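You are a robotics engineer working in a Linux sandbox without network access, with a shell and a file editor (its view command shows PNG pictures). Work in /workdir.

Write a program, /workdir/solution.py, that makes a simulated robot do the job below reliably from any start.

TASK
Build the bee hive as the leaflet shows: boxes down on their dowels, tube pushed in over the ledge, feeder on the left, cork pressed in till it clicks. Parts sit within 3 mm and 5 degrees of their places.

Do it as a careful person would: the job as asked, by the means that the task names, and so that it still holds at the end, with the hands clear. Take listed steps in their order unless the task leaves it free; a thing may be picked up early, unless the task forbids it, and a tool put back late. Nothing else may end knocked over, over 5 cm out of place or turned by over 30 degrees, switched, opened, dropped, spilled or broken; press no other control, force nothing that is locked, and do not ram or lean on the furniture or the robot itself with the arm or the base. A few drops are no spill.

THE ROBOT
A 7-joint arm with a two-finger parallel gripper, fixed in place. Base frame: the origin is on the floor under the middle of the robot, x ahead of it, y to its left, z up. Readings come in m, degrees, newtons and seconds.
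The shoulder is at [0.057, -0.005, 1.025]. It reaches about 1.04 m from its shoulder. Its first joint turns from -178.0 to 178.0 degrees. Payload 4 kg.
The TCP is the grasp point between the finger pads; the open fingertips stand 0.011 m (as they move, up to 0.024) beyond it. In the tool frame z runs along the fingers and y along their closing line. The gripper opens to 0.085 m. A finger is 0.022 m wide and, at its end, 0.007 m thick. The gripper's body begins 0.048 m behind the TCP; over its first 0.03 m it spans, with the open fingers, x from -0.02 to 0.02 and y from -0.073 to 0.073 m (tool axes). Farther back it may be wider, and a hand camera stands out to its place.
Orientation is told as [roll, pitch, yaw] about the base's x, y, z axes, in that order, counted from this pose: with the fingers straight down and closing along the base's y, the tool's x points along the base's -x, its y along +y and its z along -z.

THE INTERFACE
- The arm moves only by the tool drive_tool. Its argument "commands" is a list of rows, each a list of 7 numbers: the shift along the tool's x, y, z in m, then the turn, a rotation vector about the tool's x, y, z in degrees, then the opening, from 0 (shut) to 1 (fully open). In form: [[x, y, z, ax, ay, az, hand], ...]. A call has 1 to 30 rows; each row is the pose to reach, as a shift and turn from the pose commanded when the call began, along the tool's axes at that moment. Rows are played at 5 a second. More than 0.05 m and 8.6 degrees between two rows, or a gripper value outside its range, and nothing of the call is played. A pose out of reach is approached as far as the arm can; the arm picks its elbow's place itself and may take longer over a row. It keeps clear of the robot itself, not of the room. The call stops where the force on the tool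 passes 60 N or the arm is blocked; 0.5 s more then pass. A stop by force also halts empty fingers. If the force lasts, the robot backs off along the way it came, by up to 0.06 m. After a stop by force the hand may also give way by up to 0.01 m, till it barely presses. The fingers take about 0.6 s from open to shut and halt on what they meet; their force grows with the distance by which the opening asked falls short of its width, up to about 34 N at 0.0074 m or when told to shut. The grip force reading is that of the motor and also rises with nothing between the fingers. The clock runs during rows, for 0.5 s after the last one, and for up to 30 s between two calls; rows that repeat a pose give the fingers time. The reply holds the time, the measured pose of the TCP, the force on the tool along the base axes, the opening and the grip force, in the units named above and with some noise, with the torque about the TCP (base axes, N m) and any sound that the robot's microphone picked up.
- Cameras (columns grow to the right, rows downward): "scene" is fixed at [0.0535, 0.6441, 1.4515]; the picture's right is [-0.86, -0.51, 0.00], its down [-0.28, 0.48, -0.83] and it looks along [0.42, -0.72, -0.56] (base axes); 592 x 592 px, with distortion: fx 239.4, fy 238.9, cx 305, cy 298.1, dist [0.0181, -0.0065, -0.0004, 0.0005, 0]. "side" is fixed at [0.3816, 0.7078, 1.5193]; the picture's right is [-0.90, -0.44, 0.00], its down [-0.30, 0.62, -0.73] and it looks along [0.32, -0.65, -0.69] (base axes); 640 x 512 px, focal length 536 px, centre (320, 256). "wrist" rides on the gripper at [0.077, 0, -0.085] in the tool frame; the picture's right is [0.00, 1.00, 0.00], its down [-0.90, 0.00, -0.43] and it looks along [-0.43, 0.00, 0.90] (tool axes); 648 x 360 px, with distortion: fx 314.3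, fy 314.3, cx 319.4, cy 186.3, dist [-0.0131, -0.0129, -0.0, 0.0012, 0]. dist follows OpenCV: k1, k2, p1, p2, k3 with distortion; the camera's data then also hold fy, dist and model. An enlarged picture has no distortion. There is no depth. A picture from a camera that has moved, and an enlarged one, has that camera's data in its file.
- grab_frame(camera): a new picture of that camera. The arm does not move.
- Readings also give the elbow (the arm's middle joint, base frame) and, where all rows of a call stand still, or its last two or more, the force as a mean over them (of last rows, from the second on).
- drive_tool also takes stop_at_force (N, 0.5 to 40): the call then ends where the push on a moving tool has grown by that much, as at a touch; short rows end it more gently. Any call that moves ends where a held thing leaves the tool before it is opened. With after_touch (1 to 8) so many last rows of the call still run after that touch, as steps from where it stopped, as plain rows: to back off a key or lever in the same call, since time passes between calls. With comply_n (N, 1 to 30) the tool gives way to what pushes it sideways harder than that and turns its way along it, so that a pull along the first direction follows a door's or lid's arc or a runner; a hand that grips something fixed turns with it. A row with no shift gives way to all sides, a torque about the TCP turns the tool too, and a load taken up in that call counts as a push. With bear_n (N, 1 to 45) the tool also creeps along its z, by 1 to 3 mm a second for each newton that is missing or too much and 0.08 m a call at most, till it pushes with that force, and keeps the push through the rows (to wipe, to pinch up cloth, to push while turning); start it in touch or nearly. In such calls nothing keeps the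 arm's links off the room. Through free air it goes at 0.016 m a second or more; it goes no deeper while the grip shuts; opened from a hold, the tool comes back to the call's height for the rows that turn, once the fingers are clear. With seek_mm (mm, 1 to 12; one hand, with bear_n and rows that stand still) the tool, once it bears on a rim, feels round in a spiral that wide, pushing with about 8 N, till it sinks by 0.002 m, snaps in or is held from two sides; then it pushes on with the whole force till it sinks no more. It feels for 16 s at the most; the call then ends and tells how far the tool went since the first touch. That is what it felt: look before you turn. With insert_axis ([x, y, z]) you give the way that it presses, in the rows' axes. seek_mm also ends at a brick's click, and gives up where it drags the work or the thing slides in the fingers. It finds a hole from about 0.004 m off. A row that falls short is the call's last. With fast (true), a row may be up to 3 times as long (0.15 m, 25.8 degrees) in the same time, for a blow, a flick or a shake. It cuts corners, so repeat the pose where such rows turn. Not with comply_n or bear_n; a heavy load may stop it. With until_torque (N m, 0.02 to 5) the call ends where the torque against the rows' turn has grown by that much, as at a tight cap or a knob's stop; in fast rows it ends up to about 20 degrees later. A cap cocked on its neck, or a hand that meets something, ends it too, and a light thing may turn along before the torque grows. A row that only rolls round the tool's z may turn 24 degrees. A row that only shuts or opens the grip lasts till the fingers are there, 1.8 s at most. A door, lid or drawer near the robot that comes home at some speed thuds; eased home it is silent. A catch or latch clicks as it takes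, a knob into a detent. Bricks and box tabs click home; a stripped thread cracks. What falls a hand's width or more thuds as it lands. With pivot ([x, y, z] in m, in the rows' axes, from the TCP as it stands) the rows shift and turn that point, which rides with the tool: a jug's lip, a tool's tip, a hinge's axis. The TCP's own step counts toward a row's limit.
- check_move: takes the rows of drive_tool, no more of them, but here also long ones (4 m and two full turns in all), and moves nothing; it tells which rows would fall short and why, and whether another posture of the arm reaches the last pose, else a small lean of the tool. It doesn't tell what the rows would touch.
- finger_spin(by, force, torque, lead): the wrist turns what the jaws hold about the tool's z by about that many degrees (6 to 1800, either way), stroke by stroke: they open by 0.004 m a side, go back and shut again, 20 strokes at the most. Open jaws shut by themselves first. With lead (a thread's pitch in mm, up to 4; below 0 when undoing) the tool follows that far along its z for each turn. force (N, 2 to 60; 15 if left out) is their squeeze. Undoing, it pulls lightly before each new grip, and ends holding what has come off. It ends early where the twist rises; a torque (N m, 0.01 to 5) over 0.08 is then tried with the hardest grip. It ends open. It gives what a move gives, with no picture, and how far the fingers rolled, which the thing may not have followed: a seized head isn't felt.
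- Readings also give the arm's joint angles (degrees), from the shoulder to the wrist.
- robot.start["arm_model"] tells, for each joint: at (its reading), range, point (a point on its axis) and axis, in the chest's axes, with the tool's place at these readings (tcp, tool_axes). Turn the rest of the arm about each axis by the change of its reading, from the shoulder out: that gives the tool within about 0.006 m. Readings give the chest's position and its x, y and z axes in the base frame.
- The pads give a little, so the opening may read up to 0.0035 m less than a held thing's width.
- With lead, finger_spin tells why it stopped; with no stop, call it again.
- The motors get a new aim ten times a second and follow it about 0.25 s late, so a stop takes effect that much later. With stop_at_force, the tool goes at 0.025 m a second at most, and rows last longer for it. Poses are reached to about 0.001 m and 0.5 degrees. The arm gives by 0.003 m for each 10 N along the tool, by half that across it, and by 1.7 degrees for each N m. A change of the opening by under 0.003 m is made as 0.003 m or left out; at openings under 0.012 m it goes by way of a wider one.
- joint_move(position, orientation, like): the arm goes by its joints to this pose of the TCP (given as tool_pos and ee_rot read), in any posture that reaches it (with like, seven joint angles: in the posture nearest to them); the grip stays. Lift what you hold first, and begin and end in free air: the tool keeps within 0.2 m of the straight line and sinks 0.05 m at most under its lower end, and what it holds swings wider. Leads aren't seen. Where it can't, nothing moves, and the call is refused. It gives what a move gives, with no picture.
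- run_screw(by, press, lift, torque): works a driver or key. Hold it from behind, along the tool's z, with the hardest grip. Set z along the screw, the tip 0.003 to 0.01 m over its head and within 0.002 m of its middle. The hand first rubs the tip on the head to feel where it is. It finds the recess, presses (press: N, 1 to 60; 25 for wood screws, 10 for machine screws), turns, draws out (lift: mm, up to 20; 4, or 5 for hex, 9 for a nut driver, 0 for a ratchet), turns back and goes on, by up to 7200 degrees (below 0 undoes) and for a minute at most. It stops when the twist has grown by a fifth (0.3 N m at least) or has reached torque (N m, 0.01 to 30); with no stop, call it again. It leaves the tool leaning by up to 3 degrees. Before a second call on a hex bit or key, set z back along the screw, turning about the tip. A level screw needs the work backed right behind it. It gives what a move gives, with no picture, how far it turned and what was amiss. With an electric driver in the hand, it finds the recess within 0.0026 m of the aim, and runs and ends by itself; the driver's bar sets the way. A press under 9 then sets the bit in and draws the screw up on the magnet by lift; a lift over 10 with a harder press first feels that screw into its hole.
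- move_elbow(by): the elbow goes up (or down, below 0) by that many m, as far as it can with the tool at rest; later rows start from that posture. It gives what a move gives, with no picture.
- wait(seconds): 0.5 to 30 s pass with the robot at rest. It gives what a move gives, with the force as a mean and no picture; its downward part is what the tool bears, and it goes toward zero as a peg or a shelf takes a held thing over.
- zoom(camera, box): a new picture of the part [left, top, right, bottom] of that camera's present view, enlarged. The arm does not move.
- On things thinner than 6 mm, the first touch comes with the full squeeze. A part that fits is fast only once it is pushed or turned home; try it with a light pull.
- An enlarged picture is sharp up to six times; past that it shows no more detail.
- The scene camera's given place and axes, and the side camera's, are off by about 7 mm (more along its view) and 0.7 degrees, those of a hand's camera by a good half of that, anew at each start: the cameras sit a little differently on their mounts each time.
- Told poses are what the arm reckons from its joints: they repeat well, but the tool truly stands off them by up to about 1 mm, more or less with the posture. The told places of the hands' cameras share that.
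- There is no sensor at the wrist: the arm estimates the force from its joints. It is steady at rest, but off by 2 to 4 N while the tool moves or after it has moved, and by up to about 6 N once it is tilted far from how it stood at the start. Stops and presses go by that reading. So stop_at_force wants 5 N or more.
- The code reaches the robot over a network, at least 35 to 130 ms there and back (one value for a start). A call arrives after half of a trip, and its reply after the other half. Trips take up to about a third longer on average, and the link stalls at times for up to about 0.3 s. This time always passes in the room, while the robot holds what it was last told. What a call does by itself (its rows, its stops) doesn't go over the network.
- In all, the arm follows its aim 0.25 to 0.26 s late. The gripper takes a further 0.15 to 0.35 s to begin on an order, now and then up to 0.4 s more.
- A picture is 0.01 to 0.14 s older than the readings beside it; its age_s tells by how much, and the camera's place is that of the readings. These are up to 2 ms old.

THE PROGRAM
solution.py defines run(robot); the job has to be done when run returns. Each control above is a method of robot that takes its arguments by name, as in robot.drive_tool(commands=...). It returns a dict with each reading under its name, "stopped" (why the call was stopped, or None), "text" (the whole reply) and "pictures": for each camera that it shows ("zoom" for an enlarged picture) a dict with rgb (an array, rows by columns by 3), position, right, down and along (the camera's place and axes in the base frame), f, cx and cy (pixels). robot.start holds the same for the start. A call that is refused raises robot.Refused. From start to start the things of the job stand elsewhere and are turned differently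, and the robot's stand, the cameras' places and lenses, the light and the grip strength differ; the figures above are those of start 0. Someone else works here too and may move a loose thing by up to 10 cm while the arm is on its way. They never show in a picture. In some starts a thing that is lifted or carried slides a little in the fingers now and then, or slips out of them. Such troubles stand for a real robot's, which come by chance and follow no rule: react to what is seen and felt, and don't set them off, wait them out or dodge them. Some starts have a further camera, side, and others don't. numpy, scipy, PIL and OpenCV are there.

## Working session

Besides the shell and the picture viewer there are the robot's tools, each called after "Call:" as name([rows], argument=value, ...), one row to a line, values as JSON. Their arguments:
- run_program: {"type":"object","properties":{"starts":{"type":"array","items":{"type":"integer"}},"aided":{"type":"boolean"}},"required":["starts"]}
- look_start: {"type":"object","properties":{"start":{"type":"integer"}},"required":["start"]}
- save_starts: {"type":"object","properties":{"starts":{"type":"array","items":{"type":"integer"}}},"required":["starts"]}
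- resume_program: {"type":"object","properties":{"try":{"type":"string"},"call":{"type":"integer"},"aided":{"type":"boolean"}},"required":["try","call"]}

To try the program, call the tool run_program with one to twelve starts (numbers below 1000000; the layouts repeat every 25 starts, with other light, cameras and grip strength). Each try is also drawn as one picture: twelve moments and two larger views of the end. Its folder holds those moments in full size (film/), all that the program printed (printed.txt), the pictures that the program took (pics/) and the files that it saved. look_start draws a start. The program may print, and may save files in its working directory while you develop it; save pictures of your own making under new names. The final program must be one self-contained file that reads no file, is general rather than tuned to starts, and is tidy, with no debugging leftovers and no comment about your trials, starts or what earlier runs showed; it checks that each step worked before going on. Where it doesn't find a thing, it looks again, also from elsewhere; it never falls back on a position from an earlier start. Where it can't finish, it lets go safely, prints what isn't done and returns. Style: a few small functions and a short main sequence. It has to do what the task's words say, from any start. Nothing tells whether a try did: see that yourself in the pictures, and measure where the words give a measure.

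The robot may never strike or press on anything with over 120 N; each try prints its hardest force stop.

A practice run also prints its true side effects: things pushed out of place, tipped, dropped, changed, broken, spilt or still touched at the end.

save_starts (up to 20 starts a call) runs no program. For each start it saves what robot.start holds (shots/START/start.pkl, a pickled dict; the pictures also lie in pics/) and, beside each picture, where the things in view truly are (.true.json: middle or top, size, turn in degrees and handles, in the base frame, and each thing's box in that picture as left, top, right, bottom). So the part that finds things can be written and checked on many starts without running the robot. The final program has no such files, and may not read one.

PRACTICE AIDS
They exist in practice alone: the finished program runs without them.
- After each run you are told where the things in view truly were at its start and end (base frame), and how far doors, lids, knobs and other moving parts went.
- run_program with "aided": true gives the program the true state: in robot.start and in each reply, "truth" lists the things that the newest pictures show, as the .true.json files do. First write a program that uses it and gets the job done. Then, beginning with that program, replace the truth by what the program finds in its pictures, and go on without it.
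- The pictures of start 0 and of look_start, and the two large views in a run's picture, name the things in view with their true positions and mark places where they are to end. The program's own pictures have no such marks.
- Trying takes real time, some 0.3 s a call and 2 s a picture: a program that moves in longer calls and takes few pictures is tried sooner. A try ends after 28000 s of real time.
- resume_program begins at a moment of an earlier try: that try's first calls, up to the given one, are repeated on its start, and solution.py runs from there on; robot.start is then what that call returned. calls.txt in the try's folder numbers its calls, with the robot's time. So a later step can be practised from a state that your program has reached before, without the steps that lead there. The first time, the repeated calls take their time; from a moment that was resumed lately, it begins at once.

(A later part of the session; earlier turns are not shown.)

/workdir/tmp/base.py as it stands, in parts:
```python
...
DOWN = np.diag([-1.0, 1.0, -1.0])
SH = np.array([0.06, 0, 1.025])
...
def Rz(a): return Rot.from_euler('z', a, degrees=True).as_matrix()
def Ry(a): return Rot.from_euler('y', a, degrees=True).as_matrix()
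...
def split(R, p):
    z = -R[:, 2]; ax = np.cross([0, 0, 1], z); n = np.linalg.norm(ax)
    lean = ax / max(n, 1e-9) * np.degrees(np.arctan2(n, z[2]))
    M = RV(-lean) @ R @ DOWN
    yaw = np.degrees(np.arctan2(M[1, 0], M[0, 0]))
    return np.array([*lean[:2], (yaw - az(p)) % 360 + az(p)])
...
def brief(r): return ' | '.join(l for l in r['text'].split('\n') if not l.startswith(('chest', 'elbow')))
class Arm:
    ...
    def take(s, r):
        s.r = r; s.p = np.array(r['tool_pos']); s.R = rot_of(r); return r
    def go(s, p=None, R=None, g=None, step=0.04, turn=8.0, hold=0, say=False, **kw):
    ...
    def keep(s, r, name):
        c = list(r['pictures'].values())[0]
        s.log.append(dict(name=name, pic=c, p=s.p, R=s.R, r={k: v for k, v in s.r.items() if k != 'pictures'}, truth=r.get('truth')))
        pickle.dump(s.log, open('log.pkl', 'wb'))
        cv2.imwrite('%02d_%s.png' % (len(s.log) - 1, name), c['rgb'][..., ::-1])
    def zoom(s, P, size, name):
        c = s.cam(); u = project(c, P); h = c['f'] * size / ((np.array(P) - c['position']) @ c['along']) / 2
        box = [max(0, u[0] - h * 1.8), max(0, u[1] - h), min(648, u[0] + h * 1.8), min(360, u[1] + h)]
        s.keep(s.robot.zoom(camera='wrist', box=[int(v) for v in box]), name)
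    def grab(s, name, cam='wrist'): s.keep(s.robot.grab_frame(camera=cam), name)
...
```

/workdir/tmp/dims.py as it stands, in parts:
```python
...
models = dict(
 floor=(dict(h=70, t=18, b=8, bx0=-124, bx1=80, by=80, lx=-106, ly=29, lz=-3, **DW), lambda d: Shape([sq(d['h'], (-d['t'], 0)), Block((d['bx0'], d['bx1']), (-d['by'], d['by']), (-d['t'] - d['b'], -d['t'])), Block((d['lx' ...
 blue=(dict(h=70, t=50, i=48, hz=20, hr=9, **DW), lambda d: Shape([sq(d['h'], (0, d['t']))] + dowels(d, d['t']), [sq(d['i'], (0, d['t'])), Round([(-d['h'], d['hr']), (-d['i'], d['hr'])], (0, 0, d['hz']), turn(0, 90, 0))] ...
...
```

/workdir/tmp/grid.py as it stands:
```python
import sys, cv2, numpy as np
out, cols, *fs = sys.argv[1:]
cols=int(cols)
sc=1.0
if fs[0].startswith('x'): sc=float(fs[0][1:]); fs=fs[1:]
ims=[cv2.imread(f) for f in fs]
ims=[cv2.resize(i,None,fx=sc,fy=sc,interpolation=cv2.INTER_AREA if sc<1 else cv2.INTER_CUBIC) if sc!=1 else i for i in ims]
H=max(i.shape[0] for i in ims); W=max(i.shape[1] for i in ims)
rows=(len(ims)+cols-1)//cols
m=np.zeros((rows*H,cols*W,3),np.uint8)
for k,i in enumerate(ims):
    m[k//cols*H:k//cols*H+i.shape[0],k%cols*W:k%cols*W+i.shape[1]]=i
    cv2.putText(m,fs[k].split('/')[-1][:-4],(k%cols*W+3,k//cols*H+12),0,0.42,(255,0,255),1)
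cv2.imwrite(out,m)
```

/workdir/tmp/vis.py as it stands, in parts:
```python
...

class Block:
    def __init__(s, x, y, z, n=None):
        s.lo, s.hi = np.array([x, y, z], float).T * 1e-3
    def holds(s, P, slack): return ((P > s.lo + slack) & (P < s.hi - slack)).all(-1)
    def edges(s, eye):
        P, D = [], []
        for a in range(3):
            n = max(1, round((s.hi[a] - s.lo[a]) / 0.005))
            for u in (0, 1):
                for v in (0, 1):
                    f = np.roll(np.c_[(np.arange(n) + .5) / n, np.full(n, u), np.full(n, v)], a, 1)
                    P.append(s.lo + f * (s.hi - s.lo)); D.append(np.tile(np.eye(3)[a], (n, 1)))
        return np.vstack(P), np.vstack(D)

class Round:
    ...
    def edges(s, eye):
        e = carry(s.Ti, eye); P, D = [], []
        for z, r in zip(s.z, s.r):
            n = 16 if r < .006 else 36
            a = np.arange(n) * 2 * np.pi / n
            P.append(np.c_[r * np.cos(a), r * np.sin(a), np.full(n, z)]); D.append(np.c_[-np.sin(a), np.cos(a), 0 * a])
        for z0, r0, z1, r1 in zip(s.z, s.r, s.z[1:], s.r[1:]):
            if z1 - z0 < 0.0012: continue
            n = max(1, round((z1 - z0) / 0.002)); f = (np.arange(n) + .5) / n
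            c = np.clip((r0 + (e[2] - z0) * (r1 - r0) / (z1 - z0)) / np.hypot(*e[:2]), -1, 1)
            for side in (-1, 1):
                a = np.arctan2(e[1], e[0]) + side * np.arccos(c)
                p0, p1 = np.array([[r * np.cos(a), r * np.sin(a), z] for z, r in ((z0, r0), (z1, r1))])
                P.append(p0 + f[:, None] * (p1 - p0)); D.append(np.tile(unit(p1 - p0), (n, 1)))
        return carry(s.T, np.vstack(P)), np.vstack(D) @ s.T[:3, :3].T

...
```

```bash
cd /workdir; sed -i 's/\[0.657, -0.0195, 0.766, 0\]/[0.6735, -0.008, 0.764, 0]/' tmp/dims.py; sed -i 's/n = max(1, round((s.hi\[a\] - s.lo\[a\]) \/ 0.005))/n = max(1, int((s.hi[a] - s.lo[a]) \/ 0.005 + .27)) if not FIXN else 20/; s/n = max(1, round((z1 - z0) \/ 0.002))/n = max(1, round((z1 - z0) \/ 0.002)) if not FIXN else 6/; s/^class Block:/FIXN = True\nclass Block:/; s/if z1 - z0 < 0.0012: continue/if z1 - z0 < 0.0004: continue/' tmp/vis.py; time python3 tmp/dims.py; python3 tmp/grid.py tmp/a.png 2 x0.6 tmp/fit_{floor1,blue1,green1,yellow1,lid1,cork0,feeder1,tube0}.png
```

```text
floor pose [ 0.6709 -0.0104  0.7705] 0.16 rms 0.37 {'h': 70.0, 't': 18.51, 'b': 10.56, 'bx0': -124.66, 'bx1': 84.79, 'by': 84.82, 'lx': -107.79, 'ly': 29.81, 'lz': -0.81, 'dr': 4.05, 'dh': 11.59, 'dc': 3.54, 'dt': 1.38, 'dp': 60.03}
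   X [ 0.28  1.09 -8.11] [-0.01  0.3   0.23] E [[0.04, -0.06, 0.02, 0.01, -0.0, -0.0], [0.05, -0.09, -0.08, 0.01, 0.0, -0.0], [-0.02, 0.1, 0.29, -0.01, 0.03, -0.03], [-0.01, -0.04, 0.05, -0.0, -0.0, 0.02], [-0.05, 0.1, -0.33, -0.01, -0.02, 0.02]]
blue pose [0.5967 0.1993 0.74  ] 96.3 rms 0.29 {'h': 69.88, 't': 50.32, 'i': 50.27, 'hz': 14.98, 'hr': 19.35, 'dr': 3.38, 'dh': 11.14, 'dc': 3.01, 'dt': 1.45, 'dp': 60.12}
   X [ 0.28  1.09 -8.11] [-0.01  0.3   0.23] E [[0.17, -0.09, 0.21, 0.0, 0.02, -0.02], [0.05, 0.14, -0.09, -0.0, 0.01, 0.01], [0.02, -0.05, -0.12, 0.03, -0.01, 0.0]]
green pose [0.7938 0.1994 0.7428] -163.59 rms 0.28 {'h': 69.54, 't': 48.87, 'i': 49.97, 'fz': 4.79, 'fo': 29.97, 'dr': 4.48, 'dh': 10.99, 'dc': 4.83, 'dt': 1.5, 'dp': 59.84}
   X [ 0.28  1.09 -8.11] [-0.01  0.3   0.23] E [[-0.02, -0.08, -0.05, 0.03, -0.01, -0.0], [-0.06, -0.07, 0.03, 0.02, 0.0, 0.02]]
yellow pose [ 0.6164 -0.2302  0.7411] 113.24 rms 1000.00 {'h': 69.94, 't': 34.09, 'i': 50.19, 'fz': 4.99, 'fo': 12.19, 'dr': 6.0, 'dh': 11.34, 'dc': 5.22, 'dt': 1.39, 'dp': 60.21}
   X [ 0.28  1.09 -8.11] [-0.01  0.3   0.23] E [[0.03, -0.13, 0.07, 0.03, 0.0, -0.01], [-0.03, 0.06, 0.02, -0.02, 0.0, 0.01], [-0.12, -0.0, -0.1, 0.03, -0.0, 0.01]]
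lid pose [ 0.6019 -0.4429  0.7413] 16.98 rms 0.29 {'h': 73.8, 't': 19.24, 'bx': 59.36, 'by': 7.36, 'bz': 36.11, 'fy': 35.98, 'fr': 10.47, 'rr': 23.09, 'cy': -35.98, 'cr': 9.56}
   X [ 0.28  1.09 -8.11] [-0.01  0.3   0.23] E [[0.16, -0.19, -0.01, 0.03, 0.01, -0.01], [0.18, -0.01, 0.05, 0.01, 0.01, 0.01], [-0.0, -0.03, -0.07, 0.02, -0.0, 0.01]]
cork pose [0.618  0.3611 0.7403] -2.54 rms 0.38 {'r0': 7.67, 'c': 2.46, 'r1': 9.04, 's': 12.23, 'r2': 12.51, 't': 30.0, 'c2': 0.96}
   X [ 0.28  1.09 -8.11] [-0.01  0.3   0.23] E [[-0.1, -0.03, -0.0, 0.0, -0.01, 0.0], [-0.1, 0.01, -0.03, 0.0, -0.01, 0.0]]
feeder pose [0.7551 0.4262 0.7402] -10.99 rms 0.37 {'r0': 7.5, 'c': 3.22, 'r1': 9.96, 's': 16.04, 'r2': 18.06, 's2': 25.37, 'r3': 16.92, 't': 60.0, 'c2': 2.82}
   X [ 0.28  1.09 -8.11] [-0.01  0.3   0.23] E [[0.07, -0.06, 0.01, 0.02, 0.01, 0.01], [0.02, 0.01, -0.09, 0.0, 0.01, 0.02]]
tube pose [0.5365 0.3367 0.7509] 30.44 rms 0.25 {'r0': 6.14, 'c': 2.98, 'r1': 8.01, 's': 26.11, 'r2': 10.52, 'r3': 11.85, 't': 52.21}
   X [ 0.28  1.09 -8.11] [-0.01  0.3   0.23] E [[0.06, 0.11, 0.07, -0.01, 0.01, 0.01], [-0.06, -0.18, 0.07, 0.02, -0.01, 0.0], [0.15, -0.11, -0.15, 0.02, 0.02, -0.0]]
real	1m10.585s
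user	1m37.345s
sys	0m0.231s
```

View /workdir/tmp/a.png

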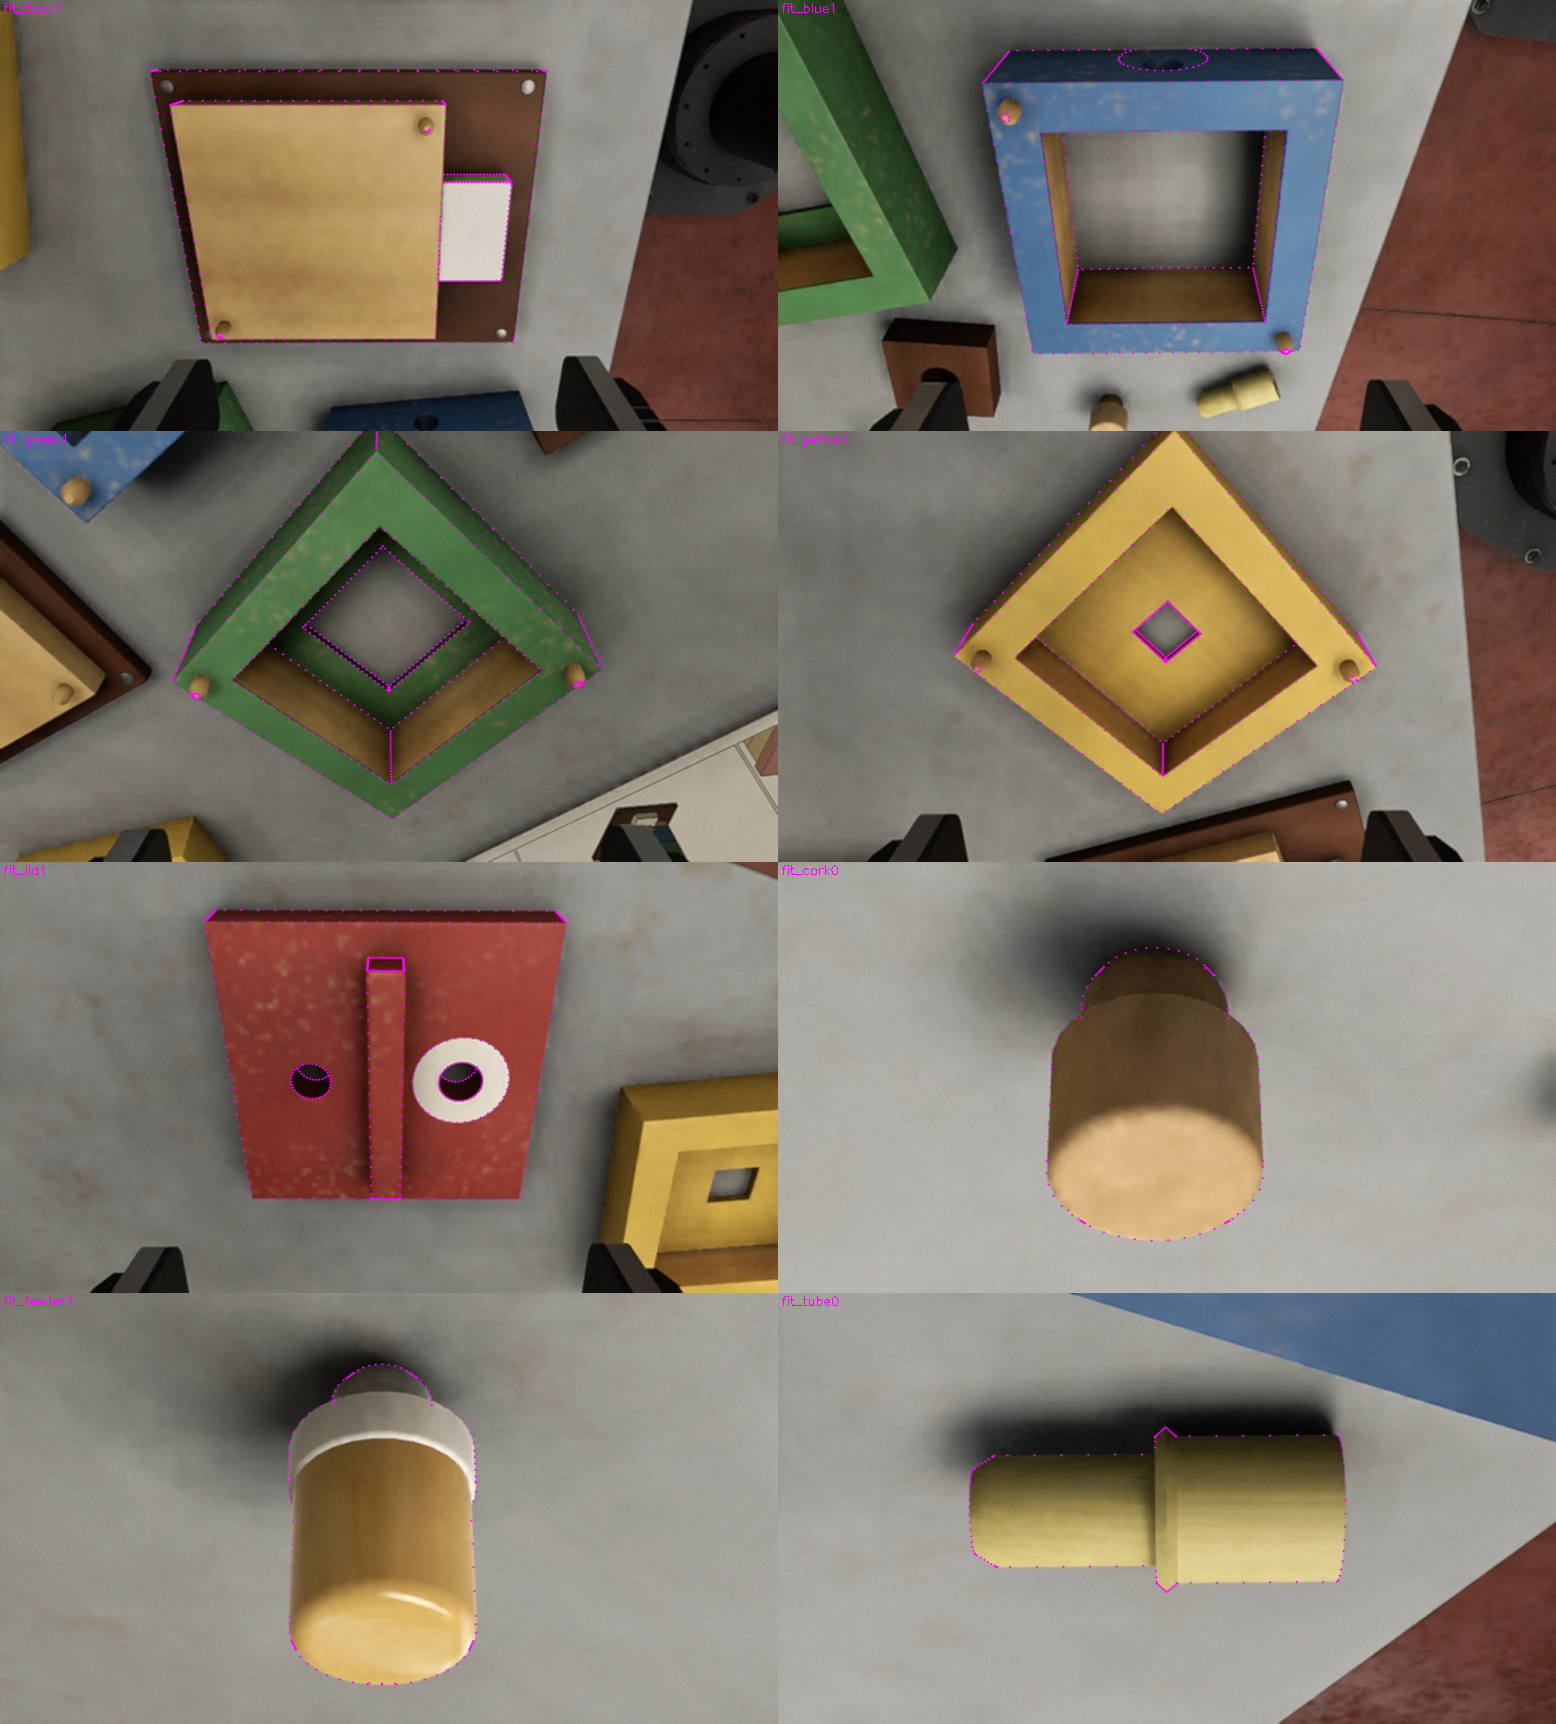

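```bash
cd /workdir; cat tmp/base.py > solution.py; cat >> solution.py <<'E'
def run(robot):
    a = Arm(robot)
    print(robot.start['truth'])
    r = a.take(robot.joint_move(position=[0.55, 0, 1.23], orientation=[0, 35, 180], like=[0, 10, 0, 70, 0, 60, 0]))
    print(brief(r))
    done = []
    for s in (0, -35, 35):
        a.go(SH + Rz(s) @ [0.5, 0, 0.21], Rz(180 + s) @ Ry(35) @ DOWN, hold=2, say=True)
        r = robot.zoom(camera='wrist', box=[0, 0, 648, 360]); a.keep(r, 'survey')
        T = np.linalg.inv(np.vstack([np.c_[a.R, a.p], [0, 0, 0, 1]])) @ [*r['pictures']['zoom']['position'], 1]
        print('cam in tool', np.round(T, 4), r['pictures']['zoom']['f'], r['pictures']['zoom']['cx'], r['pictures']['zoom']['cy'], r['pictures']['zoom']['rgb'].shape)
        a.take(robot.wait(seconds=0.5)); print(brief(a.r))
        for t in robot.start['truth']:
            if (s > 0 and t['centre'][1] > 0.1) or (s < 0 and t['centre'][1] <= 0.1):
                a.zoom(t['centre'], 0.25 if t['size'][0] > 0.1 else 0.11, t['name'].split()[0])
        if s == 0: a.zoom([0.58, 0.03, 0.77], 0.42, 'floor')
    a.go(SH + [0.5, 0, 0.1], Rz(180) @ Ry(70) @ DOWN, hold=2, say=True)
    a.grab('leaf')
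E
```

```text
(no output)
```

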